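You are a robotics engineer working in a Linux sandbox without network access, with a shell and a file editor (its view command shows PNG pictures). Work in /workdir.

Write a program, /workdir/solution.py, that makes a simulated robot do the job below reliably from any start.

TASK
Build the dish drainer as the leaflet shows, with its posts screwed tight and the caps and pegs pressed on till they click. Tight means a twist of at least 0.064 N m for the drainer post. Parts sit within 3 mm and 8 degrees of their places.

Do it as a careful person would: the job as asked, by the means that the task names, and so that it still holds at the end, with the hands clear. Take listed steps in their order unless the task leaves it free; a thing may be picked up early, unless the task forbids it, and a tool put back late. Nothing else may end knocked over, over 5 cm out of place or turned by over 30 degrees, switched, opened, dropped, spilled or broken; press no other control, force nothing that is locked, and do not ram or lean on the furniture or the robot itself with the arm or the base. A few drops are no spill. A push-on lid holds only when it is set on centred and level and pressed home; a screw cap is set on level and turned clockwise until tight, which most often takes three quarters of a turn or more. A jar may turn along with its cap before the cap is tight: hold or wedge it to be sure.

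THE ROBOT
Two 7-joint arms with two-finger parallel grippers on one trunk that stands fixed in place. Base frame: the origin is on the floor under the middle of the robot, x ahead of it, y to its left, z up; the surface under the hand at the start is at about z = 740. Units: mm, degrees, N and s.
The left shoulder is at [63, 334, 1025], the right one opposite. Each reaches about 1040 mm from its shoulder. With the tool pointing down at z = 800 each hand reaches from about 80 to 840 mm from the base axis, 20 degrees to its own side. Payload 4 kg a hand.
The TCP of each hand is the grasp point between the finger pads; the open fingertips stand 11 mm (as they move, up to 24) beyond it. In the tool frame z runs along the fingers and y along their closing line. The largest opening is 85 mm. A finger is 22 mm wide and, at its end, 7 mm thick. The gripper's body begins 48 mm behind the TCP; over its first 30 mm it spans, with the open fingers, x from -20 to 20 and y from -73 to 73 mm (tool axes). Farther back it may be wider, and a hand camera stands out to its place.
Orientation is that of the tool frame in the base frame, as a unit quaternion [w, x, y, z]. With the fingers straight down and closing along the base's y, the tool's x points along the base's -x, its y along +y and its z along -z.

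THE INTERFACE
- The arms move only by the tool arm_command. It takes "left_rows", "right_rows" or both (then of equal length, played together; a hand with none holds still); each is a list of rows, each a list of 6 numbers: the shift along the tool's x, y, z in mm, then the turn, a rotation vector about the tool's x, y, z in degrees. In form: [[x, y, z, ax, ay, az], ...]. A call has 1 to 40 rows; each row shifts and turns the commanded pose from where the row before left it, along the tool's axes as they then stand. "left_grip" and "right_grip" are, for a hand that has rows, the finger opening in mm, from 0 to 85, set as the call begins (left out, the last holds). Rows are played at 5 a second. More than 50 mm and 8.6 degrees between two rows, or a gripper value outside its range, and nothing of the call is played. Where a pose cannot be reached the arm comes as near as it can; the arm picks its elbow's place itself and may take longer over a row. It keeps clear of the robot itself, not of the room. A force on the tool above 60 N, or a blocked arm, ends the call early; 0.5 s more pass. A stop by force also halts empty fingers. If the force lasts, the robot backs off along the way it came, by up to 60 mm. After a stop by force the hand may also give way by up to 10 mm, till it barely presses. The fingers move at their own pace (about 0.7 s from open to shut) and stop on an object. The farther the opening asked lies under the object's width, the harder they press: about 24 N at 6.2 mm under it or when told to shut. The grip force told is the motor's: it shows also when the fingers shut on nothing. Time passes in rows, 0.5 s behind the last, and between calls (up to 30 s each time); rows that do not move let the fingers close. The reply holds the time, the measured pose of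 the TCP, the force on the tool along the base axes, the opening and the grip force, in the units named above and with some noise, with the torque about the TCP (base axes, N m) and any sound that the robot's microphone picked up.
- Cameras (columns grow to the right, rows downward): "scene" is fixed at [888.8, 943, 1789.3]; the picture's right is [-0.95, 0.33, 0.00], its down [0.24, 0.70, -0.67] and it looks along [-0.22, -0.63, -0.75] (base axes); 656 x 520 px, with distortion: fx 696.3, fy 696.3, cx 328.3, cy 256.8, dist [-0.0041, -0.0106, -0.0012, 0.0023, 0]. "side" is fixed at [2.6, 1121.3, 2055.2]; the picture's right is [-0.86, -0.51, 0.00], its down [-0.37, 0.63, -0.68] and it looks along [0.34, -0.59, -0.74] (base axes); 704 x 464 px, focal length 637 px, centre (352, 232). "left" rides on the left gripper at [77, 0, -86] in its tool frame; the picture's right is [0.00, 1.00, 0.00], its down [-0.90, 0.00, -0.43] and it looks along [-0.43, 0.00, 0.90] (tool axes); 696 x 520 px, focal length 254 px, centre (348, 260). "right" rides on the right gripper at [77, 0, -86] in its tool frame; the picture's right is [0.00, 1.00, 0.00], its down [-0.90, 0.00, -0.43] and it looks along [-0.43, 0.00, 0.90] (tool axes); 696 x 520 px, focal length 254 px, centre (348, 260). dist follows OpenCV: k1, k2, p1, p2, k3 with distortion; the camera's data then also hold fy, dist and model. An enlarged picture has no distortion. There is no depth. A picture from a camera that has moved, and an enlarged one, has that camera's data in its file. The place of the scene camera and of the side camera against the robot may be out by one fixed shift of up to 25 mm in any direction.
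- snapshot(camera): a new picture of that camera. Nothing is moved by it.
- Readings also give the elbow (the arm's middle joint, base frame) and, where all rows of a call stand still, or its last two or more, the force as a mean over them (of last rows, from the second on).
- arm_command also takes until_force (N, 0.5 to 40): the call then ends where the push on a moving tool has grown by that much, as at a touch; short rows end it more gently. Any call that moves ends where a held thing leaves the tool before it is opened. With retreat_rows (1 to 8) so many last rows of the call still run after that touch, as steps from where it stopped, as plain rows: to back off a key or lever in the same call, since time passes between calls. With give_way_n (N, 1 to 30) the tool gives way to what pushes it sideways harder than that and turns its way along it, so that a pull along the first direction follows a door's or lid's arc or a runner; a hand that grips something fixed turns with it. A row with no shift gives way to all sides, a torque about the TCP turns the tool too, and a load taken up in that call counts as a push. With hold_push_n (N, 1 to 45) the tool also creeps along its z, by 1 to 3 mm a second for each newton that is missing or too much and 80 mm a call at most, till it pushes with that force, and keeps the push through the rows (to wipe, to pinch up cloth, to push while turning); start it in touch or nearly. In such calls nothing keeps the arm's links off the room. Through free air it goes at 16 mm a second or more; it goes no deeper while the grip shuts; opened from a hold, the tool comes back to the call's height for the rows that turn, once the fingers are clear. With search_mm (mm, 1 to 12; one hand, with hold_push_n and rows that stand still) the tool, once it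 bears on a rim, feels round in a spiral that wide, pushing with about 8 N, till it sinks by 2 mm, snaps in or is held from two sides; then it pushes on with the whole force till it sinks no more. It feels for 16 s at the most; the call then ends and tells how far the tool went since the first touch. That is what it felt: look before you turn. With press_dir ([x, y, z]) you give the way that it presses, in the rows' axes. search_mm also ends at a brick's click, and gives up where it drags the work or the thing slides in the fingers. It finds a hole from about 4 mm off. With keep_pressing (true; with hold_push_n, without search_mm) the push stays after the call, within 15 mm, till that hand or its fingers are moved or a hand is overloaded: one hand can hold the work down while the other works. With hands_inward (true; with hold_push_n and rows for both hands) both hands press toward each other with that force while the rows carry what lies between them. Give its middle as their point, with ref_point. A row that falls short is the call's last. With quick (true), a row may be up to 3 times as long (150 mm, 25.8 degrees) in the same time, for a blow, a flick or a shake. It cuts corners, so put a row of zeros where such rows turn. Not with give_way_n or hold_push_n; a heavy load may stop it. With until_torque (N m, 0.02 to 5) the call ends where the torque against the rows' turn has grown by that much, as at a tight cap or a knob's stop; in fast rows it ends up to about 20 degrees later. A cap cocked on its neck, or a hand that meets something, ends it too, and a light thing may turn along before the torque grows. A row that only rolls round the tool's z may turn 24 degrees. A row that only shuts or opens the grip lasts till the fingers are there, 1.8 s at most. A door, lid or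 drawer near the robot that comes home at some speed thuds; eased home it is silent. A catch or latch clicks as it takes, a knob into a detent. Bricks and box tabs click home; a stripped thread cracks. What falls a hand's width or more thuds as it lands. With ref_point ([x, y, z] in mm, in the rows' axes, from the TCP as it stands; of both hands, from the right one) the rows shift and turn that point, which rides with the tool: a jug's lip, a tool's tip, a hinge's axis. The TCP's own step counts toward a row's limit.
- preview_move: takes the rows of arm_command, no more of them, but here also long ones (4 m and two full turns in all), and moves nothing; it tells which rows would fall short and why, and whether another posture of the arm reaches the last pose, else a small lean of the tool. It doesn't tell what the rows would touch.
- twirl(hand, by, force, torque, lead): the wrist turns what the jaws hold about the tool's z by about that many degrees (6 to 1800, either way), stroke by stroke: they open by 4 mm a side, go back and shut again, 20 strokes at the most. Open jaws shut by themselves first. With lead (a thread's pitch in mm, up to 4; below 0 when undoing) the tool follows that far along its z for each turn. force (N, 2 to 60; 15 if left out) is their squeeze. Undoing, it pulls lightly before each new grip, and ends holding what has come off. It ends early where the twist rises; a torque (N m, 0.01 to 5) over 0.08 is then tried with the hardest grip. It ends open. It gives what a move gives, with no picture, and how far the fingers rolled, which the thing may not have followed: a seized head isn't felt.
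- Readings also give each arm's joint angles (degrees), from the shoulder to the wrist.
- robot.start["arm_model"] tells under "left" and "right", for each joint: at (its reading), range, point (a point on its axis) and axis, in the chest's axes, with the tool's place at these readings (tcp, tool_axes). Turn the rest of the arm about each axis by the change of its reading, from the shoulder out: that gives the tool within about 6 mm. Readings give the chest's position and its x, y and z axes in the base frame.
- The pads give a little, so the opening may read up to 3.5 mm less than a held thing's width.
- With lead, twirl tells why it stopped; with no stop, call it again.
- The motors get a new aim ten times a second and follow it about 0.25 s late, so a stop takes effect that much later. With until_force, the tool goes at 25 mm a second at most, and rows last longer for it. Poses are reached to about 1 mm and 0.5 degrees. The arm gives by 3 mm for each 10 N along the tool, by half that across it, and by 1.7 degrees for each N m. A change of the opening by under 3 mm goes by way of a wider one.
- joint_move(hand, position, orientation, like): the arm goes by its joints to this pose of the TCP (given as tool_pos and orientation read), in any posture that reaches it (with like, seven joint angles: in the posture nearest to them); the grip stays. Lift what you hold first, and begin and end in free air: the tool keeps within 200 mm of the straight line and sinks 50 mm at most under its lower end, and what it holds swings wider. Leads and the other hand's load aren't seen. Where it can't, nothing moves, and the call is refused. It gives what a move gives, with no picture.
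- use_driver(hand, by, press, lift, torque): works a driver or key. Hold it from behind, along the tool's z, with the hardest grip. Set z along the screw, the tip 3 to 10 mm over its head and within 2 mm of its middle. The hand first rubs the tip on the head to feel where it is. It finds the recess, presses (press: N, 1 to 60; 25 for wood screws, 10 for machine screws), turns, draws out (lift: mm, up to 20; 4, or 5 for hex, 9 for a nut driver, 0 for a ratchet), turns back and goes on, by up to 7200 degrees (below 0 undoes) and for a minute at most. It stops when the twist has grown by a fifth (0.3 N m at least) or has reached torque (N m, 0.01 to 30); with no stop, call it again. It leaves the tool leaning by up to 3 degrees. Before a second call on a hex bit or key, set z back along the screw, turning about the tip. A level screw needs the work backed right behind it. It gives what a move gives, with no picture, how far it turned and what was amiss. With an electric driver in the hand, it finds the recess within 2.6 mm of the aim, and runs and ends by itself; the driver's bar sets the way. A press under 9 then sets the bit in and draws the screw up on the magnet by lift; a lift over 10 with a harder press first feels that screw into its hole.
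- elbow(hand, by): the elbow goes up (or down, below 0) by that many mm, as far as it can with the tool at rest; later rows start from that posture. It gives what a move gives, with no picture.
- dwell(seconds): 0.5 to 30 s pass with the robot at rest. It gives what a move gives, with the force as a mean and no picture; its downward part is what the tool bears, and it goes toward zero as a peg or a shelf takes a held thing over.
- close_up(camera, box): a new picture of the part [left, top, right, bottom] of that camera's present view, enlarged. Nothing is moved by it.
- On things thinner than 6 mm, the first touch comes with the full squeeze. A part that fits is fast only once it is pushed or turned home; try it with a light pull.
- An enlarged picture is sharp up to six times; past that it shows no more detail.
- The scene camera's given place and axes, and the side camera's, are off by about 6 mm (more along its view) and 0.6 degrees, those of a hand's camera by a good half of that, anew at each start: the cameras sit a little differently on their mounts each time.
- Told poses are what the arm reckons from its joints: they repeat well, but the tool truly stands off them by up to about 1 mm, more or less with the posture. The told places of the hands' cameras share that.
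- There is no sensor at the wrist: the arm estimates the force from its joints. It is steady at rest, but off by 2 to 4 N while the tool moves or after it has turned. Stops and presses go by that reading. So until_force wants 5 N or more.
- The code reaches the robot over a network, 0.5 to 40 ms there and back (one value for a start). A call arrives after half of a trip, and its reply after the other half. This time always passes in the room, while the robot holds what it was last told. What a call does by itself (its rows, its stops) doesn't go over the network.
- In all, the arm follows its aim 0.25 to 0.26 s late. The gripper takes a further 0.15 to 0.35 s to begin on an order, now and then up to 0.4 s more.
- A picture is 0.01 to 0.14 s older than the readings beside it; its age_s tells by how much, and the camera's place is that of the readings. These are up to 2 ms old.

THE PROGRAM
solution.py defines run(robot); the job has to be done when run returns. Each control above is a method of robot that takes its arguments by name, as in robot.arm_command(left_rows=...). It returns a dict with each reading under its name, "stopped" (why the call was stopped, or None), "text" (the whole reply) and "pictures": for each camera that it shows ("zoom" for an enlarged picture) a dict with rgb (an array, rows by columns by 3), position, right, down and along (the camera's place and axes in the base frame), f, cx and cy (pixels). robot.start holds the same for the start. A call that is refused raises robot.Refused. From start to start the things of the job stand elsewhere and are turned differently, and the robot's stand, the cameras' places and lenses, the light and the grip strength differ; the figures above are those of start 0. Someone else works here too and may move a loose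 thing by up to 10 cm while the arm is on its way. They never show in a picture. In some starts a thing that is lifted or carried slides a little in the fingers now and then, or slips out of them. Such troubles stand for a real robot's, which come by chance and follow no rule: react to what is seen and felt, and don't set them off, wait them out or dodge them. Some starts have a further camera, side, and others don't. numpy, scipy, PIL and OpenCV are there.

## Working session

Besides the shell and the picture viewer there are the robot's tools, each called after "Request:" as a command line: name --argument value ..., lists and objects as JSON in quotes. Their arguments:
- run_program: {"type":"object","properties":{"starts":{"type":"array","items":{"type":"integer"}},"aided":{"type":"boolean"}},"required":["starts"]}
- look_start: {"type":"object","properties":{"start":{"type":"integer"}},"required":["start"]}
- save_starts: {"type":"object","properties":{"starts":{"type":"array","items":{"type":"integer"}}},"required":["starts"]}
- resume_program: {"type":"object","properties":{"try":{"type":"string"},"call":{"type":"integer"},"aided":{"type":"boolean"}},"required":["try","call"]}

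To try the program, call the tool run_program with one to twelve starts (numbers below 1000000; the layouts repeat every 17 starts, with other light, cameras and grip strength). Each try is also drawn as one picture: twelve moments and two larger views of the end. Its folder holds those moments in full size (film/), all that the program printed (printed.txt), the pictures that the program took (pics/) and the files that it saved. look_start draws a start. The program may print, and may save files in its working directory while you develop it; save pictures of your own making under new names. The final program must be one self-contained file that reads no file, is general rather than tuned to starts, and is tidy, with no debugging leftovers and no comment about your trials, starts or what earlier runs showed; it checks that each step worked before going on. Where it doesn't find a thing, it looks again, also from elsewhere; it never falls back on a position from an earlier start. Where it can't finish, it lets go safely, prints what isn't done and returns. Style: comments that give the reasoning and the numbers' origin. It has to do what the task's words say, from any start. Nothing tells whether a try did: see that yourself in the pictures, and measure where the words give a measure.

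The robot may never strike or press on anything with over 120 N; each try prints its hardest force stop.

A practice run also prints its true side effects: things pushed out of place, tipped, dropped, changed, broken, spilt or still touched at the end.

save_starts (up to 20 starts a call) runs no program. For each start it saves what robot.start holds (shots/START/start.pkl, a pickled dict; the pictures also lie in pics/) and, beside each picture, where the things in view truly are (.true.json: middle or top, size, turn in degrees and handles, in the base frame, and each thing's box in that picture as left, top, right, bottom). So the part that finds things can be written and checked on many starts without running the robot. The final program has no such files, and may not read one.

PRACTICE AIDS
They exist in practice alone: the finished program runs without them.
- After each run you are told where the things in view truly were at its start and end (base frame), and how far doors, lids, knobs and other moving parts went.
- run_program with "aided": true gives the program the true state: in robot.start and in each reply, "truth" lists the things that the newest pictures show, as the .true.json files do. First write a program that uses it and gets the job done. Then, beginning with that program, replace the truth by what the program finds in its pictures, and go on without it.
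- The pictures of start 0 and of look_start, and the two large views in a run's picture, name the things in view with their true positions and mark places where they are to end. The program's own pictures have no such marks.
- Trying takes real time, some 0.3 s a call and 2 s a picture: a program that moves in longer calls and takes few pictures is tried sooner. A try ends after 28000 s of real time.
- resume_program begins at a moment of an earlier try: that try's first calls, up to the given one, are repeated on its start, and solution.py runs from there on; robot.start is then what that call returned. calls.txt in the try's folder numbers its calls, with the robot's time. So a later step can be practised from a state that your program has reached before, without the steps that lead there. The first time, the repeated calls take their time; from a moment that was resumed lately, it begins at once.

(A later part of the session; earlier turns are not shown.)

```bash
cd /workdir && cat src/c_plan.py src/d_arms.py
```

```text
# ---------------------------------------------------------------------------- reach

# From the robot's arm model: shoulders, upper arm, forearm, and from the wrist to the TCP.
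SIDE, OTHER = {"left": 1, "right": -1}, {"left": "right", "right": "left"}
SHOULDER = {hand: np.array([60, 330 * SIDE[hand], 1025.0]) for hand in HANDS}
UPPER_ARM, FOREARM, WRIST = 420.8, 314.4, 309.5
LONGEST = UPPER_ARM + FOREARM - 13
DOWN = pose(turn=(0, 180, 0))
PARKED = {hand: pose((350, 450 * SIDE[hand], 1020)) @ spin(180) @ DOWN for hand in HANDS}
# The hands' middle lines keep this far apart, as each one's camera stands out 100 mm.
ARM_GAP = 215
Posture = namedtuple("Posture", "reach twist bend roll")


def wrist_of(tools):
    return tools[..., :3, 3] - WRIST * tools[..., :3, 2]


def posture(hand, tools):
    """The wrist's distance from the shoulder, and joints 5, 6 and 7, with the elbow up."""
    arm = wrist_of(tools) - SHOULDER[hand]
    reach = norm(arm)
    corner = (FOREARM ** 2 + reach ** 2 - UPPER_ARM ** 2) / (2 * FOREARM * reach)
    slope = np.degrees(np.arccos(arm[..., 2] / reach) + np.arccos(np.clip(corner, -1, 1)))
    forearm = (spin(np.degrees(np.arctan2(arm[..., 1], arm[..., 0])))
               @ pose(turn=np.multiply.outer(slope, (0, 1, 0))))
    M = np.swapaxes(forearm[..., :3, :3], -1, -2) @ tools[..., :3, :3]
    return Posture(reach, np.degrees(np.arctan2(M[..., 1, 2], M[..., 0, 2])),
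                   np.degrees(np.arccos(np.clip(M[..., 2, 2], -1, 1))),
                   SIDE[hand] * np.degrees(np.arctan2(-M[..., 2, 1], M[..., 2, 0])))


def high_elbow(hand, tools):
    """Where the elbow is when it stands as high as it can."""
    arm = wrist_of(tools) - SHOULDER[hand]
    reach = norm(arm)[..., None]
    along = np.minimum((UPPER_ARM ** 2 - FOREARM ** 2 + reach ** 2) / (2 * reach), UPPER_ARM)
    across = UP - arm * arm[..., 2:] / reach ** 2
    return (SHOULDER[hand] + along * arm / reach
            + np.sqrt(UPPER_ARM ** 2 - along ** 2) * across / norm(across)[..., None])


def arm_gap(hand, tools, other_tool):
    """For each pose, the distance between the middle lines of the two arms.

    An upper arm has no camera and swings less than the rest, so it may come 50 mm nearer."""
    def line(side, poses):
        joints = poses[..., :3, 3], wrist_of(poses), high_elbow(side, poses), SHOULDER[side]
        return np.stack([a + (b - a) * t for a, b in zip(joints, joints[1:])
                         for t in (0, 0.25, 0.5, 0.75)], -2)
    gaps = cdist(line(hand, tools).reshape(-1, 3), line(OTHER[hand], other_tool))
    slim = 50 * (np.arange(12) > 8)
    return (gaps.reshape(len(tools), 12, 12) + slim + slim[:, None]).min((1, 2))


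def strain(hand, tools, slack=0):
    """A cost for these poses, roughly in seconds.

    It is infinite where a joint nears its end, where the other arm stands when parked, and
    where the hand lies so flat that the forearm comes down to the things on the table.
    `slack` widens these limits, in mm or degrees."""
    reach, twist, bend, roll = posture(hand, tools)
    tilt = 180 - lean_of(tools)
    excess = np.max([300 - reach, reach - LONGEST, np.abs(twist) - 95, 18 - bend, bend - 112,
                     np.abs(roll) - 160, 150 - wrist_of(tools)[:, 0], tilt - 57,
                     ARM_GAP - arm_gap(hand, tools, PARKED[OTHER[hand]])], 0)
    cost = (np.maximum(reach - 690, 0) / 10 + np.maximum(np.abs(roll) - 90, 0) / 25
            + (tilt / 20) ** 2)
    return np.where(excess < slack, cost, np.inf)


def effort(hand, start, tools):
    """Roughly the seconds that the way from one pose to others takes."""
    return (norm(tools[..., :3, 3] - start[..., :3, 3]) / 300
            + np.abs(posture(hand, tools).roll - posture(hand, start).roll) / 70)


def tilt_and_yaw(tool):
    axis = np.cross(-UP, tool[:3, 2])
    tilt = axis / (norm(axis) + 1e-9) * (180 - lean_of(tool))
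    return tilt, yaw_of(pose(turn=-tilt) @ tool @ DOWN)


def way_between(hand, start, goal, roll):
    """Poses from start to goal, turning the way round that keeps joint 7 in its range.

    The wrist goes in a straight line, so it stays in reach. `roll` is joint 7's reading.
    """
    (tilt, yaw), (end_tilt, end_yaw) = tilt_and_yaw(start), tilt_and_yaw(goal)
    ways = []
    for turn in wrapped(end_yaw - yaw) + np.array([0, 360, -360]):
        steps = max(norm(goal[:3, 3] - start[:3, 3]) / 8, abs(turn) / 3, norm(end_tilt - tilt) / 2)
        t = np.linspace(0, 1, int(steps) + 2)[:, None]
        way = pose(turn=tilt + t * (end_tilt - tilt)) @ spin(yaw + t[:, 0] * turn) @ DOWN
        way[:, :3, 3] = (1 - t) * wrist_of(start) + t * wrist_of(goal) + WRIST * way[:, :3, 2]
        rolls = np.unwrap(posture(hand, way).roll, period=360)
        last = rolls[-1] + 360 * round((roll - rolls[0]) / 360)
        ways.append((max(abs(last), 170), len(ways), way))
    return min(ways)[2]


# ---------------------------------------------------------------------------- room

def surface_points(pieces, spacing):
    points = []
    for piece in pieces:
        for corners in piece[ConvexHull(piece).simplices]:
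            n = int(norm(corners - np.roll(corners, 1, 0)).max() / spacing * 1.5) + 1
            shares = [(i, j, n - i - j) for i in range(n + 1) for j in range(n + 1 - i)]
            points.append(np.array(shares) / n @ corners)
    points = np.concatenate(pieces + points)
    return points[np.unique(np.rint(points / spacing), axis=0, return_index=True)[1]]


@functools.lru_cache(None)
def gripper_points(opening):
    fingers, body = gripper_pieces(opening)
    return surface_points(fingers, 4), surface_points(body + CAMERA_PIECES, 14)


@functools.lru_cache(None)
def shape_points(shape):
    return surface_points(shape.solids, 5)


def draw_heights(heights, shape, T):
    """Raises the height map to the top of this thing, 1 mm wider all round."""
    for piece, faces in zip(shape.solids, shape.faces):
        world = moved(T, piece)
        (i0, i1), (j0, j1) = cell_of([world.min(0) - CELL, world.max(0) + CELL])
        x, y = np.meshgrid(np.arange(i0, i1 + 1), np.arange(j0, j1 + 1), indexing="ij")
        normals = faces[:, :3] @ T[:3, :3].T
        offsets = faces[:, 3] - normals @ T[:3, 3] - norm(normals[:, :2])
        upward = np.where(np.abs(normals[:, 2]) < 1e-4, 1e-4, normals[:, 2])
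        levels = -((np.dstack([x, y]) * CELL + CORNER) @ normals[:, :2].T + offsets) / upward
        top = np.minimum(levels[..., upward > 0].min(2), world[:, 2].max())
        inside = top >= levels[..., upward < 0].max(2) - 0.5
        patch = heights[i0:i1 + 1, j0:j1 + 1]
        patch[inside] = np.maximum(patch, top)[inside]


def widened(image, margin):
    size = 2 * int(margin / CELL) + 1
    return cv2.dilate(image, cv2.getStructuringElement(cv2.MORPH_ELLIPSE, (size, size)))


def around(point, radius):
    area = np.zeros(GRID, np.uint8)
    i, j = cell_of(point)
    return cv2.circle(area, (int(j), int(i)), int(radius / CELL), 1, -1)


class Terrain:
    """How high things stand on the table. All moves near things are vertical, so a pose
    that lies above this map can also be reached from above."""

    def __init__(self, ground, things):
        self.heights = ground.copy()
        for shape, T in things:
            draw_heights(self.heights, shape, T)
        self.maps = {0: self.heights}

    def clearance(self, poses, points, margin=0):
        """How far the points stay above all that stands within the margin of them."""
        if margin not in self.maps:
            self.maps[margin] = widened(self.heights, margin)
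        world = moved(poses, points)
        return (world[..., 2] - self.maps[margin][cell_of(world)]).min(-1)

    def hand_clearance(self, tools, opening, margin=0):
        """The same for a hand; its body is known less well than its fingers and gets 8 mm more."""
        fingers, body = gripper_points(round(opening))
        return np.minimum(self.clearance(tools, fingers, margin),
                          self.clearance(tools, body, margin + 8) - 4)


def distance_to(mask):
    return CELL * cv2.distanceTransform((mask == 0).astype(np.uint8), cv2.DIST_L2, 5)


def detour(hand, way, load, traps):
    """The way, bent so that the load passes over the traps as little as it can.

    The bend is a sum of five waves, found by ever finer random draws."""
    hazard = 0.1 + cv2.GaussianBlur(widened(traps.astype(np.float32), 14), (0, 0), 20 / CELL)
    orders = np.arange(1, 6)
    waves = np.sin(np.pi * np.outer(np.linspace(0, 1, len(way)), orders)) / orders
    track = moved(way, load[np.linspace(0, len(load) - 1, 12).astype(int)])
    best, draw = 0, np.random.default_rng(0).normal(size=(250, 5, 3)) * (1, 1, 0)
    draw[0] = 0
    for spread in (80, 50, 30, 15):
        trials = best + spread * draw
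        shifts = waves @ trials
        lengths = norm(np.diff(way[:, :3, 3] + shifts, axis=1))
        risks = hazard[cell_of(track + shifts[:, :, None])].mean(2)[:, 1:]
        tools = (pose(shifts[:, ::5]) @ way[::5]).reshape(-1, 4, 4)
        strained = np.isinf(strain(hand, tools, 3)).reshape(len(trials), -1)
        best = trials[np.argmin((lengths * risks).sum(1) + 100 * strained.sum(1))]
    return pose(waves @ best) @ way


def flight(hand, way, terrain, opening, load):
    """The way, with the hand 18 mm or more above the terrain, and drawn in toward the shoulder
    where the height takes it out of reach.

    An empty hand flies over one hill. A load, given by its points in the tool frame, keeps low
    so as to land softly if it slips, but high enough to fall clear of the fingers."""
    way, planned = way.copy(), way[:, 2, 3].copy()
    for _ in range(3):
        lack = 18 - terrain.hand_clearance(way, opening, 14)
        if load is None:
            z = np.maximum(way[:, 2, 3] + lack, planned)
            z = np.minimum(np.maximum.accumulate(z), np.maximum.accumulate(z[::-1])[::-1])
        else:
            tips = moved(way, [(0, 0, finger_reach(opening))])[:, 0, 2]
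            fall = np.clip(moved(way, load)[..., 2].max(1) - tips + 4, 24, 45)
            z = way[:, 2, 3] + np.maximum(lack, fall - terrain.clearance(way, load, 14))
            z[[0, -1]] = np.maximum(z, planned)[[0, -1]]
            z = grey_closing(maximum_filter1d(z, 5), 9)
        way[:, 2, 3] = z
        arm = wrist_of(way) - SHOULDER[hand]
        level = np.sqrt(np.maximum((LONGEST + 3) ** 2 - arm[:, 2] ** 2, 300 ** 2))
        way[:, :2, 3] -= arm[:, :2] * np.maximum(1 - level / norm(arm[:, :2]), 0)[:, None]
    return way


# ---------------------------------------------------------------------------- grips

Grip = namedtuple("Grip", "tool width cost")
Grasp = namedtuple("Grasp", "least hand grip gap starts costs")
Move = namedtuple("Move", "cost hand grip gap pick goal")
ROUND, EITHER_WAY = np.arange(0, 360, 15.0), np.array([0, 180.0])
SLANTS = (0, 10, -10, 20, -20, 30, -30, 40, -40)
CROSSWISE = (35, -35, 45, -45, 55, -55, 70, -70, 90, -90, 135, -135)


def grip(point, width, depth, slant=0, offset=0, facing=0, cost=0):
    """The tool's pose on a part. The fingertips go `depth` beyond the point, which lies
    `offset` from the pads' middle; the tool slants about its closing line."""
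    tool = (pose(point) @ spin(facing) @ pose(turn=(0, slant, 0)) @ DOWN
            @ pose((-offset, 0, depth - finger_reach(width))))
    return Grip(tool, width, cost)


def corner_grips(points, width, depths, offsets=(0, -3, 3, -6, 6), facings=(0,)):
    """Grips for a part that lies on its side, where only a corner of the pads has room."""
    return [grip(point, width, depth, slant, offset, facing, 8 - depth / 2 + abs(offset) / 4)
            for point in points for depth in depths for slant in CROSSWISE
            for offset in offsets for facing in facings]


def gap_grips(length, depths):
    """Grips from end to end, or aslant of that, which get a short lying part out of a gap."""
    lying = pose((0, 0, length / 2), (0, 90, 0))
    return [Grip(lying @ spin(90 + skew) @ grip((0, 0, 0), length, depth).tool, length,
                 12 - depth / 2 + abs(skew) / 5)
            for depth in depths for skew in (0, 22, -22, 45, -45, 68, -68)]


def corner_drop(slant):
    """How much lower than its middle a slanted fingertip reaches."""
    return 11 * abs(np.sin(np.radians(slant)))


# For each kind: its grips, and the turns about its z that leave it the same.
GRIPS = {
    HOOP: ([grip((0, 0, 78.5), 6, 14, slant) for slant in SLANTS]
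           + corner_grips([(45, 0, 52)], 6, (8, 2), (0, -9, 9), (90, -90)), EITHER_WAY),
    POST: ([grip((0, 0, 102), 14, 15, slant) for slant in SLANTS]
           + corner_grips([(0, 0, 80)], 14, (5.5, 2)), ROUND),
    SHELF: ([grip((62.5, 0, 22), 3, 15.5 - corner_drop(slant), slant, 0, facing)
             for slant in SLANTS[:7] for facing in (90, -90)], EITHER_WAY),
    CAP: ([grip((0, 0, 10), 19, depth - corner_drop(slant), slant, cost=7 - depth)
           for slant in SLANTS for depth in (7, 4)]
          + corner_grips([(0, 0, 10), (0, 0, 13)], 19, (7, 5, 3)) + gap_grips(21.5, (7, 4)), ROUND),
    PEG: ([grip((0, 0, 48), 12, 15, slant) for slant in SLANTS]
          + corner_grips([(0, 0, 38)], 12, (5.5, 2)), ROUND),
    CUP: ([grip((0, 0, 76), 54, 9 - corner_drop(slant) / 2, slant) for slant in SLANTS]
          + [grip((0, 0, 48), 52, 12, slant, cost=4) for slant in CROSSWISE], ROUND),
}


def rod_grips(spots, width, depths, turns=ROUND):
    """For each depth, a stack of grips at any slant all round these spots, whose z is a rod's axis."""
    slants = pose(turn=[(0, side * slant, 0) for side in (-1, 1) for slant in range(10, 180, 20)])
    return [Grip(combined(spots, spin(turns), slants, grip((0, 0, 0), width, depth).tool), width,
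                 8 - depth / 2) for depth in depths]


def stacked(shape):
    grips, turns = GRIPS[shape]
    return [each._replace(tool=spin(turns) @ each.tool) for each in grips]


# Grips that need only lift a part out from where it has fallen, each a stack of poses.
RESCUE_GRIPS = {
    HOOP: rod_grips(np.r_[pose([(x, 0, z) for x in (-45, 45) for z in range(8, 65, 14)]),
                          pose([(x, 0, 78.5) for x in range(-26, 27, 13)], (0, 90, 0))], 6, (10, 5, 2.8)),
    POST: rod_grips(pose(on_axis(*range(12, 101, 11))), 14, (12, 6, 3)),
    SHELF: rod_grips(pose([(x, y, 22) for x in (-62.5, 62.5) for y in range(-50, 51, 25)], (90, 0, 0)),
                     3, (12, 7), np.array([90, -90])),
    CAP: stacked(CAP) + rod_grips(pose(on_axis(10)), 19, (8, 5, 3)),
    PEG: rod_grips(pose(on_axis(26, 35, 44, 53, 62)), 12, (12, 6, 3)),
    CUP: stacked(CUP) + rod_grips(pose(on_axis(25, 40, 76)), 53, (14, 7)),
}
# How much wider than the part the fingers open to take it (where room is short, less), and to
# let it go.
TAKE_GAPS, LEAVE_GAP = (20, 8), 14


def upright_frame(shape, T):
    """For a round part, the same pose with its y axis level: the fingers close along it."""
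    if len(GRIPS[shape][1]) == 2:
        return T
< truncated lines 317-343 >
...hand, places, width, LEAVE_GAP, max(entry + 25, 40), terrain, floor, slack)


def plan_place(hand, tool, shape, held, width, goals, terrain, entry):
    """The best pose of the tool that brings a held part to one of the goals, or None.

    The part never sits in the fingers quite as planned, so the limits are a little wider."""
    places = np.concatenate([goal @ spin(GRIPS[shape][1]) for goal in goals]) @ inverse(held)
    costs = place_costs(hand, places, width, terrain, entry, 3) + 3 * effort(hand, tool, places)
    return places[costs.argmin()] if np.isfinite(costs.min()) else None


def pick_costs(hand, picks, width, gap, terrain, failed, askew):
    """The fingertips may just touch the table. Poses like those that have failed cost more."""
    costs = (TAKE_GAPS[0] - gap) / 4 + pose_costs(hand, picks, width, gap, 70, terrain, -0.1, 0, askew)
    for old in failed:
        distance, angle = apart(picks, old.pick)
        costs += 6 * (old.hand == hand) * (distance < 15) * (angle < 18)
    return costs


def grasps(shape, start, terrain, failed=()):
    """The ways to take a part at this pose, those by the surest grips first.

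    Each holds the tool's poses round the part, and their costs."""
    grips, turns = GRIPS[shape]
    starts = upright_frame(shape, start) @ spin(turns)
    options = [(each.cost + (TAKE_GAPS[0] - gap) / 4, each, gap) for each in grips for gap in TAKE_GAPS]
    for (least, each, gap), hand in itertools.product(sorted(options, key=lambda o: o[0]), HANDS):
        picks = starts @ each.tool
        askew = 0.55 if shape in (HOOP, SHELF) else 0.3
        costs = each.cost + pick_costs(hand, picks, each.width, gap, terrain, failed, askew)
        if np.isfinite(costs.min()):
            yield Grasp(least, hand, each, gap, starts, costs)


def plan_move(shape, options, goal, terrain, tools, entry):
    """The cheapest of these grasps that also sets the part on the goal, or None.

    `tools` are the hands' present poses."""
    best = None
    for least, hand, each, gap, starts, costs in options:
        if best and least > best.cost:
            break
        picks, places = starts @ each.tool, goal @ spin(GRIPS[shape][1]) @ each.tool
        onward = place_costs(hand, places, each.width, terrain, entry) + effort(hand, picks[:, None], places)
        costs = costs + effort(hand, tools[hand], picks) + onward.min(1)
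        if costs.min() < (best.cost if best else np.inf):
            best = Move(costs.min(), hand, each, gap, picks[costs.argmin()], goal)
    return best


def plan_rescue(shape, start, terrain, failed):
    """A move with no goal, by the best grasp there is on a part that lies awkwardly, or None."""
    best = None
    for each, gap, hand in itertools.product(RESCUE_GRIPS[shape], TAKE_GAPS, HANDS):
        picks = upright_frame(shape, start) @ each.tool
        # A part that is held far from its middle may swing round between the pads.
        tips = moved(picks, [(0, 0, finger_reach(each.width))])[:, 0]
        costs = (each.cost + norm(tips - shape.centre(start)) / 20
                 + pick_costs(hand, picks, each.width, gap, terrain, failed, 0.82))
        if costs.min() < (best.cost if best else np.inf):
            best = Move(costs.min(), hand, each, gap, picks[costs.argmin()], None)
    return best


# Shut fingers with their tips 2 mm off the ground, behind a point that is to go along x.
PUSHERS = combined(pose([(-18, y, 2) for y in (0, 4, -4, 8, -8)]), spin(np.arange(0, 360, 90)),
                   np.array([grip((0, 0, corner_drop(slant)), 0, 0, slant).tool for slant in SLANTS]))


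def plan_push(shape, start, terrain, crowded, table):
    """For a part that lies too close by a wall for any grip: the hand, its pose and the shift
    of the push that gains the part most room, or None. Only `crowded` has the part in it."""
    points, cores = moved(start, shape_points(shape)), moved(start, shape.cores)
    floor = points[:, 2].min()
    room = np.minimum(distance_to(terrain.heights > floor + 4), distance_to(1 - table) - 50)
    # A finger needs 20 mm beside the part's middle line; beside a tall thing it needs more.
    room = np.minimum(np.minimum(room, distance_to(terrain.heights > floor + 40) / 2), 24)
    best, heading = (room[cell_of(cores)].max() + 1, None), np.degrees(np.arctan2(*start[1::-1, 2]))
    for yaw, length, hand in itertools.product(heading + ROUND, (25, 50, 100, 150), HANDS):
        ahead = spin(yaw)[:3, 0]
        shifts = pose(np.outer(np.arange(0, length + 1, 6.25), ahead))
        gain = room[cell_of(cores + length * ahead)].max() - length / 25
        if gain > best[0] and terrain.clearance(shifts, cores).min() > 2:
            rear = points[points @ ahead < (points @ ahead).min() + 3].mean(0)
            tools = pose((*rear[:2], floor)) @ spin(yaw) @ PUSHERS
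            costs = strain(hand, tools) + strain(hand, shifts[-1] @ tools) + np.arange(len(tools)) / 100
            for ground, shift in [(crowded, shifts[0])] + [(terrain, shift) for shift in shifts[::2]]:
                able = np.isfinite(costs)
                costs[able] += np.where(ground.hand_clearance(shift @ tools[able], 0) < 0, np.inf, 0)
            if gain - costs.min() / 4 > best[0]:
                best = (gain - costs.min() / 4, (hand, tools[costs.argmin()], shifts[-1]))
    return best[1]


def plan_stroke(post, terrain, first_hand):
    """The hand, and its poses 10 degrees apart, for the best clockwise stroke on a post.

    Where no hand reaches the post from straight above, a slanted one goes round like a crank."""
    best = (0, None, None)
    for hand, each in itertools.product(HANDS, GRIPS[POST][0][:len(SLANTS)]):
        tools = post @ spin(-10.0 * np.arange(36)) @ each.tool
        costs = strain(hand, tools)
        able = np.isfinite(costs) & (terrain.hand_clearance(tools, 14 + LEAVE_GAP, 6) > 5)
        slant = 180 - lean_of(tools[0])
        for first, count in itertools.product(range(36), range(5, 24)):
            steps = (first + np.arange(count)) % 36
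            if able[steps].all() and np.abs(np.diff(posture(hand, tools[steps]).roll)).max() < 40:
                worth = (count * (3 if slant < 3 else 1) * (1.2 if hand == first_hand else 1)
                         / (1 + 0.1 * costs[steps].max()))
                if worth > best[0]:
                    best = (worth, hand, tools[steps])
    return best[1:]


def viewpoints(hand, target, distance):
    """Tool poses that show the target clear of the fingers, and their lines of sight."""
    tilts = pose(turn=[(0, 0, 0), (0, 18, 0), (0, -18, 0), (18, 0, 0), (-18, 0, 0),
                       (0, 36, 0), (0, -36, 0), (36, 0, 0), (-36, 0, 0)])
    rays = np.array([(-x, y, 1) for x in (0, 0.35, 0.75) for y in (0, -0.35, 0.35)
                     if x < 0.7 or y == 0])
    tools = (spin(ROUND)[:, None] @ DOWN @ tilts).reshape(-1, 4, 4)
    sights = moved(tools, rays / norm(rays)[:, None])
    places = target - distance * sights - moved(tools, [CAMERA[:3, 3]])
    tools = (pose(places) @ tools[:, None]).reshape(-1, 4, 4)
    able = np.isfinite(strain(hand, tools))
    return tools[able], sights.reshape(-1, 3)[able]


# ---------------------------------------------------------------------------- arms

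class Setback(Exception):
    """A step went wrong; looking again and trying anew may mend it."""


# Paces, as mm and degrees to a row. A plain row may have 50 and 8.6, a quick one three times that.
# The arm is 3.3 N/mm stiff and stops 0.25 s after 60 N, so at GENTLE a blow stays under 120 N.
BRISK, STEADY, LADEN, GENTLE, SLOW, CREEP = (80, 16), (40, 8), (25, 8), (12, 4), (5, 1), (2.5, 1)
STILL = [[0.0] * 6]
# The arm's force reading is off by up to 4 N while it moves; a touch is twice that.
TOUCH = 8


def rows_through(poses, pace):
    """Rows that lead through these poses at an even pace."""
    distances, angles = apart(poses[:-1], poses[1:])
    clock = np.r_[0, np.cumsum(np.maximum(distances / pace[0], angles / pace[1]) + 1e-6)]
    ticks = np.linspace(0, clock[-1], int(clock[-1]) + 2)
    stops = pose(np.stack([np.interp(ticks, clock, poses[:, k, 3]) for k in range(3)], 1))
    stops[:, :3, :3] = Slerp(clock, Rotation.from_matrix(poses[:, :3, :3]))(ticks).as_matrix()
    steps = inverse(stops[:-1]) @ stops[1:]
    return np.c_[steps[:, :3, 3], turn_of(steps)].tolist()


class Arms:
    """The robot's controls, in terms of poses."""

    def __init__(self, robot):
        self.robot, self.now = robot, robot.start
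        self.lenses = {hand: Lens() for hand in HANDS}
        self.clicks = 0     # parts heard to snap on, less those heard to pop off

    def ask(self, name, **arguments):
        """Works a control and listens."""
        try:
            reply = getattr(self.robot, name)(**arguments)
        except self.robot.Refused as refusal:
            raise Setback(f"{name} was refused: {refusal}") from refusal
        heard = " ".join(line for line in reply["text"].splitlines() if line.startswith("heard"))
        self.clicks += heard.count("snap") + heard.count("click") - heard.count("pop")
        return reply

    def call(self, name, **arguments):
        """Works a control that moves an arm, and returns why it stopped early, if it did."""
        self.now = self.ask(name, **arguments)
        return self.now["stopped"]

    def tool(self, hand):
        w, x, y, z = self.now[hand + "_orientation"]
        return pose(self.now[hand + "_tool_pos"],
                    Rotation.from_quat([x, y, z, w]).as_rotvec(degrees=True))

    def opening(self, hand):
        return self.now[hand + "_gripper_width"]

    def play(self, hand, rows, opening=None, **options):
        if opening is not None:
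            options[hand + "_grip"] = float(np.clip(opening, 0, 85))
        for first in range(0, len(rows), 40):
            stopped = self.call("arm_command", **{hand + "_rows": rows[first:first + 40]}, **options)
            if stopped:
                return stopped
        return None

    def follow(self, hand, poses, pace, opening=None, rest=0):
        """Goes through these poses in free air, and then stands still for `rest` rows."""
        rows = rows_through(np.array([self.tool(hand), *poses]), pace) + STILL * rest
        stopped = self.play(hand, rows, opening, quick=pace == BRISK)
        if stopped:
            raise Setback(f"the {hand} hand {stopped}")

    def settle(self, hand, goal, within=0.7):
        """Goes straight to a pose nearby, and makes up for what the joints' friction leaves."""
        for _ in range(3):
            distance, angle = apart(self.tool(hand), goal)
            if distance < within and angle < within:
                return
            self.follow(hand, [goal], GENTLE, rest=1)

    def rise(self, hand, height):
        """Goes straight up. After a push the first millimetres commanded only take that off."""
        self.settle(hand, raised(self.tool(hand), height), 4)

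    def lower(self, hand, depth, pace=CREEP):
        """Goes straight down until it touches something; tells whether it did."""
        tool = self.tool(hand)
        rows = rows_through(np.array([tool, raised(tool, -depth)]), pace)
        return bool(self.play(hand, rows, until_force=TOUCH))

    def press(self, hand, force, seconds, **options):
        """Presses straight down with this force."""
        down = (self.tool(hand)[:3, :3].T @ -UP).tolist()
        self.play(hand, STILL * round(5 * seconds), hold_push_n=force, press_dir=down, **options)

    def set_fingers(self, hand, opening):
        self.play(hand, STILL, opening)

    def mind_elbow(self, hand):
        """Rolls swing the elbow outward, where a wall may be; this puts it up again."""
        elbow, high = np.array(self.now[hand + "_elbow"]), high_elbow(hand, self.tool(hand))
        if SIDE[hand] * elbow[1] > 460 and SIDE[hand] * (elbow[1] - high[1]) > 90:
            self.call("elbow", hand=hand, by=300)

    def is_wound(self, hand):
        """Where the elbow passes over the shoulder, joints 1 and 3 may swing round by half a
        turn. Joint 1 then meets its end as soon as the elbow has to go inward or outward."""
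        return abs(self.now[hand + "_joint angles"][0]) > 105

    def unwind(self, hand):
        """For a parked hand: its elbow is right over the shoulder, so the hand hardly moves."""
        joints = self.now[hand + "_joint angles"]
        self.call("joint_move", hand=hand, position=self.now[hand + "_tool_pos"],
                  orientation=self.now[hand + "_orientation"],
                  like=[-22, 5, 0, joints[3], 0, joints[5], joints[6]])

    def way_to(self, hand, goal):
        return way_between(hand, self.tool(hand), goal, self.now[hand + "_joint angles"][6])

    def travel(self, hand, way, terrain, opening=None, load=None):
        """Goes straight up, along the way above the terrain, and straight down to its end;
        tells whether it got there."""
        goal = way[-1]
        for width in {round(each) for each in (self.opening(hand), opening) if each is not None}:
            way = flight(hand, way, terrain, width, load)
        if way[:, 2, 3].max() > 1200:
            raise Setback(f"there is no clear way for the {hand} hand")
        if apart(self.tool(hand), way[0])[0] > 3:
            self.follow(hand, way[:1], STEADY if load is None else LADEN)
        # The elbow swings by half the roll, so it is minded after each 70 degrees.
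        legs = int(np.ptp(np.unwrap(posture(hand, way).roll, period=360)) / 70) + 1
        for leg in np.array_split(way, legs):
            self.follow(hand, leg, BRISK if load is None else LADEN, opening)
            self.mind_elbow(hand)
        distance, angle = apart(self.tool(hand), way[-1])
        if distance < 10 and angle < 3:
            self.follow(hand, [way[-1], goal], GENTLE, rest=2)
            return True
        self.call("elbow", hand=hand, by=300)
        return False

    def look(self, hand, points=None):
        """A picture of this hand's camera, enlarged to these points if any are given."""
        eye = self.tool(hand) @ CAMERA
        if points is None:
            picture = self.ask("snapshot", camera=hand)["pictures"][hand]
        else:
            local = moved(inverse(eye), points)
            uv = PICTURE / 2 + FOCAL * local[:, :2] / np.maximum(local[:, 2:], 20)
            low, high = np.clip([uv.min(0) - 12, uv.max(0) + 12], 0, PICTURE)
            size = PICTURE * np.clip(((high - low) / PICTURE).max(), 0.2, 1)
            corner = np.clip((low + high - size) / 2, 0, PICTURE - size)
            box = [int(edge) for edge in (*corner, *(corner + size))]
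            picture = self.ask("close_up", camera=hand, box=box)["pictures"]["zoom"]
        # The picture tells its axes more finely than the quaternion does.
        axes = np.c_[picture["right"], picture["down"], picture["along"]]
        eye[:3, :3] = Rotation.from_matrix(axes).as_matrix()
        return View(picture, self.lenses[hand], eye, self.opening(hand))
```

```bash
cd /workdir && sed -n 100,155p src/b_vision.py; echo ------; sed -n 312,346p src/c_plan.py
```

```text
        ahead = np.add.outer(np.arange(GRID[0]) * depth[1], np.arange(GRID[1]) * depth[0])
        return plane * (np.abs(ahead + depth[2] - 400) < 380)


class Evidence:
    """How well several views agree that a point in space has a colour."""

    def __init__(self, views, colour, known=()):
        self.images = []
        for view in views:
            valid = 1 - np.maximum(view.fingers, view.cover(known, 1)).astype(np.float32)
            self.images.append((view, view.share(colour) * valid, valid))
        self.planes = {}

    def at(self, height):
        height = 2 * round(height / 2)
        if height not in self.planes:
            hits = sum(view.from_above(image, height) for view, image, _ in self.images)
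            looks = sum(view.from_above(valid, height) for view, _, valid in self.images)
            self.planes[height] = hits / (looks + 0.2)
        return self.planes[height]


# ---------------------------------------------------------------------------- fitting

Outline = namedtuple("Outline", "points normals colours")
# Of the outline's points, so many are in sight, and so many of those lie on an edge.
Fit = namedtuple("Fit", "pose agreement seen count")


def merit(found):
    """Good agreement over few points may be chance, so the count weighs in."""
    return found.agreement * np.sqrt(found.count)


def trust(shape, found, views):
    """Shadows and the edges of other things can match 0.55 of a part's outline, or 0.75 where
    they lack its colour. So the share of its cores that have the colour counts in too."""
    shares = [cv2.remap(view.share(shape.colour), view.project(moved(found.pose, shape.cores))[None]
                        .astype(np.float32), None, cv2.INTER_LINEAR) for view in views]
    return found.agreement + np.mean(shares) / 3


def is_sure(found):
    """For a fit of the base. One that is off by one hole misses two of the ten holes and half of
    the tray's outline, and so stays under 0.7."""
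    return found.agreement > 0.72 and found.count > 60


def outline(shape, T, view, known=()):
    """Points of the model that lie on its visible outline, with outward normals in the picture."""
    points, normals, colours = [], [], []
    for colour, piece in shape.marks:
        uv = view.project(moved(T, piece))
        order = cv2.convexHull(uv.astype(np.float32), returnPoints=False)[:, 0]
        order = np.r_[order, order[0]]
------

def upright_frame(shape, T):
    """For a round part, the same pose with its y axis level: the fingers close along it."""
    if len(GRIPS[shape][1]) == 2:
        return T
    return T @ spin(np.degrees(np.arctan2(T[2, 1], T[2, 0])))


def pose_costs(hand, tools, width, gap, rise, terrain, floor, slack=0, askew=0.3):
    """The cost of holding a part at these poses and of rising from there; infinite if it can't.

    `floor` is the least room that the fingertips need under them, and `askew` the sine of the
    steepest slope of their closing line."""
    slope = np.abs(tools[:, 2, 1])
    cost = np.where((slope < askew) & (tools[:, 2, 2] < -0.5), 20 * slope ** 2, np.inf)
    able = np.isfinite(cost)
    if able.any():
        cost[able] += sum(strain(hand, raised(tools[able], z), slack) for z in (0, rise)) / 2
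    for opening in (min(width + gap, 85), width):
        able = np.isfinite(cost)
        if able.any():
            room = terrain.hand_clearance(tools[able], opening)
            snug = terrain.hand_clearance(tools[able], opening, 4) < floor
            cost[able] += np.where(room < floor - slack, np.inf, 2.0 * snug)
    return cost


def place_costs(hand, places, width, terrain, entry, slack=0):
    """`entry` is how deep the part goes into its seat, or 0 on the table. A part in a seat
    may be let go before it is home, so there the fingers may lack some room."""
    floor = -3 if entry else 0.5
    return pose_costs(hand, places, width, LEAVE_GAP, max(entry + 25, 40), terrain, floor, slack)


def plan_place(hand, tool, shape, held, width, goals, terrain, entry):
```

```bash
cd /workdir && cat src/e_bench.py
```

```text
# ---------------------------------------------------------------------------- the bench

# The cup, the tallest thing that stands loose, ends 94 mm above the table. An empty hand keeps
# above that everywhere, as such a thing may have been moved since it was last seen.
CRUISE = TABLE + 95
# A post on its board ends 136 mm above the table, the leaflet 262 mm.
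ABOVE_PARTS, ABOVE_ALL = TABLE + 145, TABLE + 255
# Where the left hand looks first (x, y, yaw), and what it looks at next (x, y). The right hand
# does the same, mirrored, and between them they see the whole table from two sides.
STATIONS = ((430, 475, 90), (540, 285, 90), (430, 125, 270))
TARGETS = ((620, 90), (650, 430), (370, 480), (350, 180))
SHELF_SEAT = pose((89, 0, 128))
COUNTS = {POST: 4, HOOP: 5, SHELF: 1, CUP: 1, CAP: 4, PEG: 2}


class Part:
    """A part that is not fitted yet."""

    def __init__(self, shape, T):
        self.shape, self.pose = shape, T
        self.tries, self.failed = 0, []     # how often it was chosen; grasps that missed it
        self.dropped = False

    @property
    def centre(self):
        return self.shape.centre(self.pose)


def patches(mask, least):
    """The rim of each patch of a mask that has at least so many cells."""
    solid = cv2.morphologyEx(mask.astype(np.uint8), cv2.MORPH_OPEN, np.ones((5, 5)))
    rims = cv2.findContours(solid, cv2.RETR_EXTERNAL, cv2.CHAIN_APPROX_SIMPLE)[0]
    return [rim for rim in rims if cv2.contourArea(rim) > least]


def filled(rims):
    mask = np.zeros(GRID, np.uint8)
    for rim in rims:
        cv2.fillConvexPoly(mask, cv2.convexHull(rim), 1)
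    return mask


def box_around(point, radius):
    return point + radius * np.r_[np.eye(3), -np.eye(3)]


def at_rest(shape, found, views, known, heights):
    """The fitted pose, with what the pictures leave open set by gravity.

    A part that is within 8 degrees and 4 mm of resting on level ground is fitted anew as resting
    there. Else, one that is nearly upright, as in a rack, is taken to be upright."""
    T, middle = upright_frame(shape, found.pose), pose(shape.centre(found.pose))
    for (rest, _), turn in itertools.product(shape.rests, EITHER_WAY):
        up = (T @ spin(turn))[:3, :3] @ rest[2, :3]
        level = middle @ pose(turn=np.degrees(np.cross(up, UP))) @ inverse(middle) @ T
        level = shape.set_down(level, heights[cell_of(moved(level, shape.cores))].max())
        if angle_between(up, UP) < 8 and norm(shape.centre(level) - middle[:3, 3]) < 4:
            again = fit(shape, level, views, (2, 2, 0.1, 0.1, 0.1, 2), known=known)
            if again.agreement > found.agreement - 0.1:
                return again.pose
    if lean_of(T) < 3 and shape is not SHELF:
        T = middle @ spin(yaw_of(T)) @ pose(-shape.middle)
    return shape.set_down(T, max(moved(T, shape.vertices)[:, 2].min(), TABLE))


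class Bench:
    """What is known of the table and the things on it, and the looking that finds it out."""

    def __init__(self, arms):
        self.arms = arms
        self.table = around((480, 0), 900)
        self.ground = np.full(GRID, ABOVE_ALL, np.float32)
        self.base = self.leaflet = None
        self.strayed = False    # whether the drainer may be elsewhere by now
        self.searching = False  # whether the hands are out looking for a missing thing
        self.loose = []         # parts
        self.fitted = []        # (shape, pose on the base)
        self.busy = None        # the hand that holds something
        self.unreached = []     # (hand, pose) of viewpoints that an arm failed to get to

    # -- the room

    def parts(self, shape):
        return [part for part in self.loose if part.shape is shape]

    def things(self, without=None):
        things = [(part.shape, part.pose) for part in self.loose if part is not without]
        if self.base is not None:
            things += [(BASE, self.base)] + [(shape, self.base @ T) for shape, T in self.fitted]
        if self.leaflet is not None:
            things.append((LEAFLET, self.leaflet))
        return things

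    def terrain(self, without=None):
        return Terrain(self.ground, self.things(without))

    def airspace(self):
        """The terrain for an empty hand. A missing part may stand anywhere, also on the drainer."""
        things = self.things()
        if self.searching:
            things += [(shape, raised(self.base @ T, 70)) for shape, T in self.fitted]
        return Terrain(np.maximum(self.ground, ABOVE_PARTS if self.searching else CRUISE), things)

    def screens(self, part=None):
        """The pieces of other things that may hide this part or be taken for it.

        Parts show well on the light base and shelf, and may fall on them. Only a search with
        no guess has to keep off the slots of the shelf, while that lies on the table."""
        return [piece for shape, T in self.things(part) for piece in shape.pieces(T)
                if shape not in (BASE, SHELF) or shape is SHELF and not part and T[2, 3] < CRUISE]

    def traps(self, without):
        """How hard a part is to get back from each place that it may fall on: 1 for tall things
        and the table's edge, 3 for the gaps between tall things and the shelf's hole."""
        tall = (self.terrain(without).heights > TABLE + 40).astype(np.uint8)
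        gaps = (1 - widened(1 - widened(tall, 24), 26)) & (1 - tall)
        hole = tall & around((self.base @ SHELF_SEAT)[:3, 3], 27)
        return np.maximum(tall | widened(1 - self.table, 24), 3 * (gaps | hole))

    def gaps(self, hand, way):
        return arm_gap(hand, way, self.arms.tool(OTHER[hand]))

    def fly(self, hand, goal, opening, part, load):
        """Goes to a pose after getting the other hand out of the way; tells whether it got there."""
        arms, other, airspace = self.arms, OTHER[hand], self.airspace()
        way = arms.way_to(hand, goal)
        if part:
            way = detour(hand, way, load, self.traps(part))
        if self.busy != other and self.gaps(hand, way).min() < ARM_GAP:
            arms.travel(other, arms.way_to(other, PARKED[other]), airspace)
        return arms.travel(hand, way, self.terrain(part) if part else airspace, opening, load)

    def move(self, hand, goal, opening=None, part=None, held=None):
        """Takes a hand to a pose. It may hold a part, at the pose `held` in its tool frame."""
        load = moved(held, shape_points(part.shape)) if part else None
        for attempt in range(3):
            if self.arms.is_wound(hand) and (attempt or not part):
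                if self.fly(hand, PARKED[hand], None, part, load):
                    self.arms.unwind(hand)
            if self.fly(hand, goal, opening, part, load):
                return
        raise Setback(f"the {hand} hand does not reach its goal")

    # -- looking

    def go_and_face(self, hands, target, distance, dislike, without=None):
        """Takes the hand that can do so best to where it sees the target; returns it, or None."""
        heights, airspace = self.terrain(without).heights, self.airspace()
        options = []
        for hand in hands:
            tools, sights = viewpoints(hand, target, distance)
            if len(tools):
                rays = target - sights[:, None] * np.arange(25.0, distance, 3)[:, None]
                hidden = (rays[..., 2] < heights[cell_of(rays)]).any(1)
                costs = (effort(hand, self.arms.tool(hand), tools) + 0.3 * strain(hand, tools)
                         + 6 * hidden + dislike(tools, sights))
                options += [(cost, hand, tool) for cost, tool in zip(costs, tools)]
        for _, hand, tool in sorted(options, key=lambda option: option[0]):
            if airspace.hand_clearance(tool, 85, 14) > 18 and all(
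                    side != hand or apart(tool, old)[0] > 100 for side, old in self.unreached):
                gaps = self.gaps(hand, self.arms.way_to(hand, tool))
                if self.busy != OTHER[hand] or gaps.min() >= min(ARM_GAP, gaps[0]):
                    self.unreached.append((hand, tool))
                    self.move(hand, tool, 85)
                    self.unreached.pop()
                    return hand
        return None

    def views_of(self, target, radius, count, distance, without=None, hands=HANDS, rolled=False):
        """Pictures of a spot: first a steep one, then others from directions unlike those so far.

        The table should be behind it, as a dark part doesn't show against the robot's stand."""
        views = []

        def dislike(tools, sights):
            behind = target + sights * (TABLE - 35 - target[2]) / np.minimum(sights[:, 2:], -0.1)
            cost = 3.0 * (self.table[cell_of(behind)] == 0)
            cost += 0 if views else angle_between(sights, -UP) / 8
            for view in views:
                cost += np.maximum(40 - angle_between(sights, target - view.eye[:3, 3]), 0) / 6
                if rolled:
                    cost += np.maximum(80 - apart(tools @ CAMERA, view.eye)[1], 0) / 12
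            return cost

        for _ in range(count):
            hand = self.go_and_face(hands, target, distance, dislike, without)
            if hand is None:
                break
            views.append(self.arms.look(hand, box_around(target, radius)))
            hands = (hand,)
        return views

    def overview(self):
        views = []
        for hand, (x, y, yaw) in itertools.product(HANDS, STATIONS):
            self.move(hand, pose((x, y * SIDE[hand], 1030)) @ spin(yaw * SIDE[hand]) @ DOWN, 85)
            views.append(self.arms.look(hand))
        return views

    def second_overview(self):
        return [view for hand, (x, y) in itertools.product(HANDS, TARGETS) for view in
                self.views_of(np.array([x, y * SIDE[hand], TABLE]), 500, 1, 390, hands=(hand,))]

    def look_round(self, near=None, radius=0):
        """Sets of pictures, each with the area to search: around a place, then everywhere."""
        def nearby():
            return self.views_of(np.r_[near[:2], TABLE + 30], radius, 3, 350)

        for look in (nearby, self.overview, self.second_overview)[near is None:]:
            self.searching = True
            try:
                views = look()
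            finally:
                self.searching = False
            yield views, self.table & around(near, radius + 40) if look is nearby else self.table

    # -- the first survey

    def survey(self):
        """Finds the base, the cameras' errors, the table, the leaflet and the parts."""
        views = []
        for more, area in self.look_round():
            views += more
            if self.find_drainer(views, area) and self.calibrate(views) and self.map_table(views):
                break
        else:
            raise Setback("the base, the table or the leaflet was not found")
        self.ground[:] = ABOVE_PARTS
        holes = moved(self.base, HOLES).mean(0)
        closer = [view for hand in HANDS
                  for view in self.views_of(holes, 110, 3, 285, hands=(hand,), rolled=True)]
        views += self.second_overview()
        if not (self.calibrate(views + closer) and self.map_table(views)):
            raise Setback("the base or the leaflet was not seen again")
        self.loose = []
        for shape, count in COUNTS.items():
            found = find(shape, views, self.table, self.screens(), count)
            self.loose += [Part(shape, each.pose) for each in found]
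        self.map_racks()
        # A part that isn't known is an obstacle that isn't known, so it is sought at once.
        for shape, count in COUNTS.items():
            for _ in range(count - len(self.parts(shape))):
                self.seek(shape, itertools.chain([(views, self.table)], self.look_round()))

    def calibrate(self, views):
        fits = [(view, fit(BASE, self.base, [view], (4, 4, 3, 0.3, 0.3, 1))) for view in views]
        sightings = [(view, each.pose) for view, each in fits
                     if is_sure(each) and len(outline(HOLES_ALONE, each.pose, view).points) > 20]
        if sightings:
            self.base = calibrate(sightings)
        return bool(sightings)

    def map_table(self, views):
        """Maps the green table top, the wooden boards on it, and the leaflet."""
        green = patches(Evidence(views, "table").at(TABLE) > 0.5, 2000)
        if not green:
            return False
        table = widened(filled([np.concatenate(green)]), 12)
        lattice = np.zeros_like(table)
        lattice[::5, ::5] = table[::5, ::5]
        guesses = candidates(LEAFLET, Evidence(views, "plain"), LEAFLET.rests, [TABLE], lattice, 1)
        if not guesses:
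            return False
        wood = patches(Evidence(views, "board").at(BOARD) * table > 0.5, 500)
        boards = filled(cv2.boxPoints(cv2.minAreaRect(rim)).astype(np.int32) for rim in wood)
        self.table = table
        self.ground = np.where(widened(boards, 2), BOARD, TABLE).astype(np.float32)
        self.leaflet = fit(LEAFLET, guesses[0], views, (6, 6, 2, 0.2, 2, 1.5)).pose
        return True

    def map_racks(self):
        """The hoops stand in two rails 14 mm high, and the posts on pins."""
        racks = {HOOP: [block((x - 10, x + 10), (-26, 26), (0, 15)) for x in (-45, 45)],
                 POST: [turned((5, 0), (5, 11))]}
        for shape, pieces in racks.items():
            rack = Shape("rack", "plain", pieces)
            for part in self.parts(shape):
                draw_heights(self.ground, rack, rack.set_down(levelled(part.pose), BOARD))

    # -- loose parts

    def examine(self, part):
        """Looks closely at a part from two sides; tells whether it is there."""
        shape, known = part.shape, self.screens(part)
        views = self.views_of(part.centre, shape.radius + 8, 2, 215 + shape.radius / 2, part)
        if not views:
            return False
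        best = fit(shape, part.pose, views, (3, 3, 3, 3, 3, 3), known=known)
        if shape is CAP:
            best = refit_cap(best, views)
        if best.agreement < 0.75:
            area = around(part.centre, shape.radius + 20)
            best = max([best] + find(shape, views, area, known, 1, fallen=True), key=merit)
        taken = any(other is shape and norm(shape.centre(T) - shape.centre(best.pose)) < 12
                    for other, T in self.things(part))
        if taken or best.count < 20 or trust(shape, best, views) < 0.9:
            return False
        if shape is POST and 70 < lean_of(best.pose) < 110:
            best = best._replace(pose=pin_end(best.pose, views))
        part.pose = at_rest(shape, best, views, known, self.terrain(part).heights)
        return True

    def seek(self, shape, looks):
        """One more loose part of a kind, hinted at by these looks and then seen closely, or None."""
        for views, area in looks:
            for each in find(shape, views, area, self.screens(), 3, fallen=True) if views else ():
                part = Part(shape, each.pose)
                self.loose.append(part)
                if self.examine(part):
                    return part
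                self.loose.remove(part)
        return None

    def locate(self, part):
        """The part with its pose renewed. It may have fallen, or been moved by 100 mm."""
        if not part.dropped and self.examine(part):
            return part
        self.loose.remove(part)
        return self.seek(part.shape, self.look_round(part.centre, 120 + part.shape.radius))

    # -- the drainer

    def marker(self):
        """The shape by which the drainer is known at this stage, and its pose on the base."""
        if any(shape is SHELF for shape, _ in self.fitted):
            return SHELF, SHELF_SEAT
        firm = {HOOP: HOOP_ANKLES, POST: [POST_BODY]}
        marks = [("dark", moved(T, piece)) for shape, T in self.fitted for piece in firm[shape]]
        screens = [piece for shape, T in self.fitted for piece in shape.pieces(T)]
        marks += [(colour, piece) for colour, piece in BASE.marks if piece is TRAY
                  or all(abs(piece[0, 0] - T[0, 3]) > 10 for _, T in self.fitted)]
        return Shape("drainer", "dark", [TRAY], marks=marks, screens=screens), np.eye(4)

    def find_drainer(self, views, area):
        """Looks for the drainer anywhere in the area; tells whether it was found."""
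        shape, seat = self.marker()
        clue = SHELF if shape is SHELF else BASE
        # The holes look the same from both ends; the tray's outline tells which end is which.
        # The shelf doesn't tell, but a drainer that is pushed aside isn't turned round.
        middle = clue.cores.mean(0) * (1, 1, 0)
        ends = np.eye(4), pose(middle) @ spin(180) @ pose(-middle)
        fits = [fit(shape, guess @ end, [view], (4, 4, 2, 0.3, 0.3, 2)) for view in views
                for guess in candidates(clue, Evidence([view], "dark"), clue.rests,
                                        [TABLE + seat[2, 3]], area, 2) for end in ends
                if clue is BASE or apart(guess @ end, self.base)[1] < 90]
        fits = [each for each in fits if is_sure(each)]
        if fits:
            self.base, self.strayed = max(fits, key=merit).pose @ inverse(seat), False
        return bool(fits)

    def seek_drainer(self):
        if not any(self.find_drainer(*look) for look in self.look_round(self.base[:3, 3], 300)):
            raise Setback("the drainer was not found")

    def base_in(self, view, load):
        """The base's pose as this view shows it, or None. It slides a little when worked on."""
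        shape, seat = self.marker()
        known = load + [piece for part in self.loose for piece in part.shape.pieces(part.pose)]
        known += [piece for other, T in self.fitted if other in (CAP, PEG, CUP)
                  for piece in other.pieces(self.base @ T)]
        start = pose((*self.base[:2, 3], TABLE)) @ spin(yaw_of(self.base)) @ seat
        for slid in (2, 7):
            found = fit(shape, start, [view], (slid, slid, 0.4, 0.05, 0.05, slid / 3), known=known)
            if found.agreement > 0.6 and found.count > 25:
                return found.pose @ inverse(seat)
        return None

    def post_watcher(self, hand, part, target):
        """Sets the other hand where it sees the target from the side, across the working hand's
        fingers but 35 degrees off, so that hoops in a row do not cover each other."""
        closing = self.arms.tool(hand)[:3, 1] * (1, 1, 0)

        def dislike(_, sights):
            aside = angle_between(sights * (1, 1, 0), closing)
            return (np.abs(np.minimum(aside, 180 - aside) - 35) / 12
                    + np.maximum(55 - angle_between(sights, -UP), 0) / 5)

        self.go_and_face((OTHER[hand],), target, 370, dislike, part)

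    def close_views(self, hand, part):
        """Pictures of a part over the drainer, from both hands. They renew the base's pose."""
        corners, load = moved(part.pose, part.shape.vertices), part.shape.pieces(part.pose)
        shape, seat = self.marker()
        wide, near = self.arms.look(hand), self.arms.look(hand, corners)
        side = self.arms.look(OTHER[hand], np.r_[corners, moved(self.base @ seat, 0.9 * shape.vertices)])
        side.hand_pieces += wide.hand_pieces
        own, other = self.base_in(wide, load), self.base_in(side, load)
        self.strayed = own is None and other is None
        if self.strayed:
            if not self.find_drainer([wide, self.arms.look(OTHER[hand])], self.table):
                raise Setback("the drainer is not where it was")
            return [near]
        self.base = other if own is None else own
        if other is None:
            return [near]
        # The arms' errors differ by a millimetre or so; the base ties them together.
        side.told = self.base @ inverse(other) @ side.told
        return [near, side]
```

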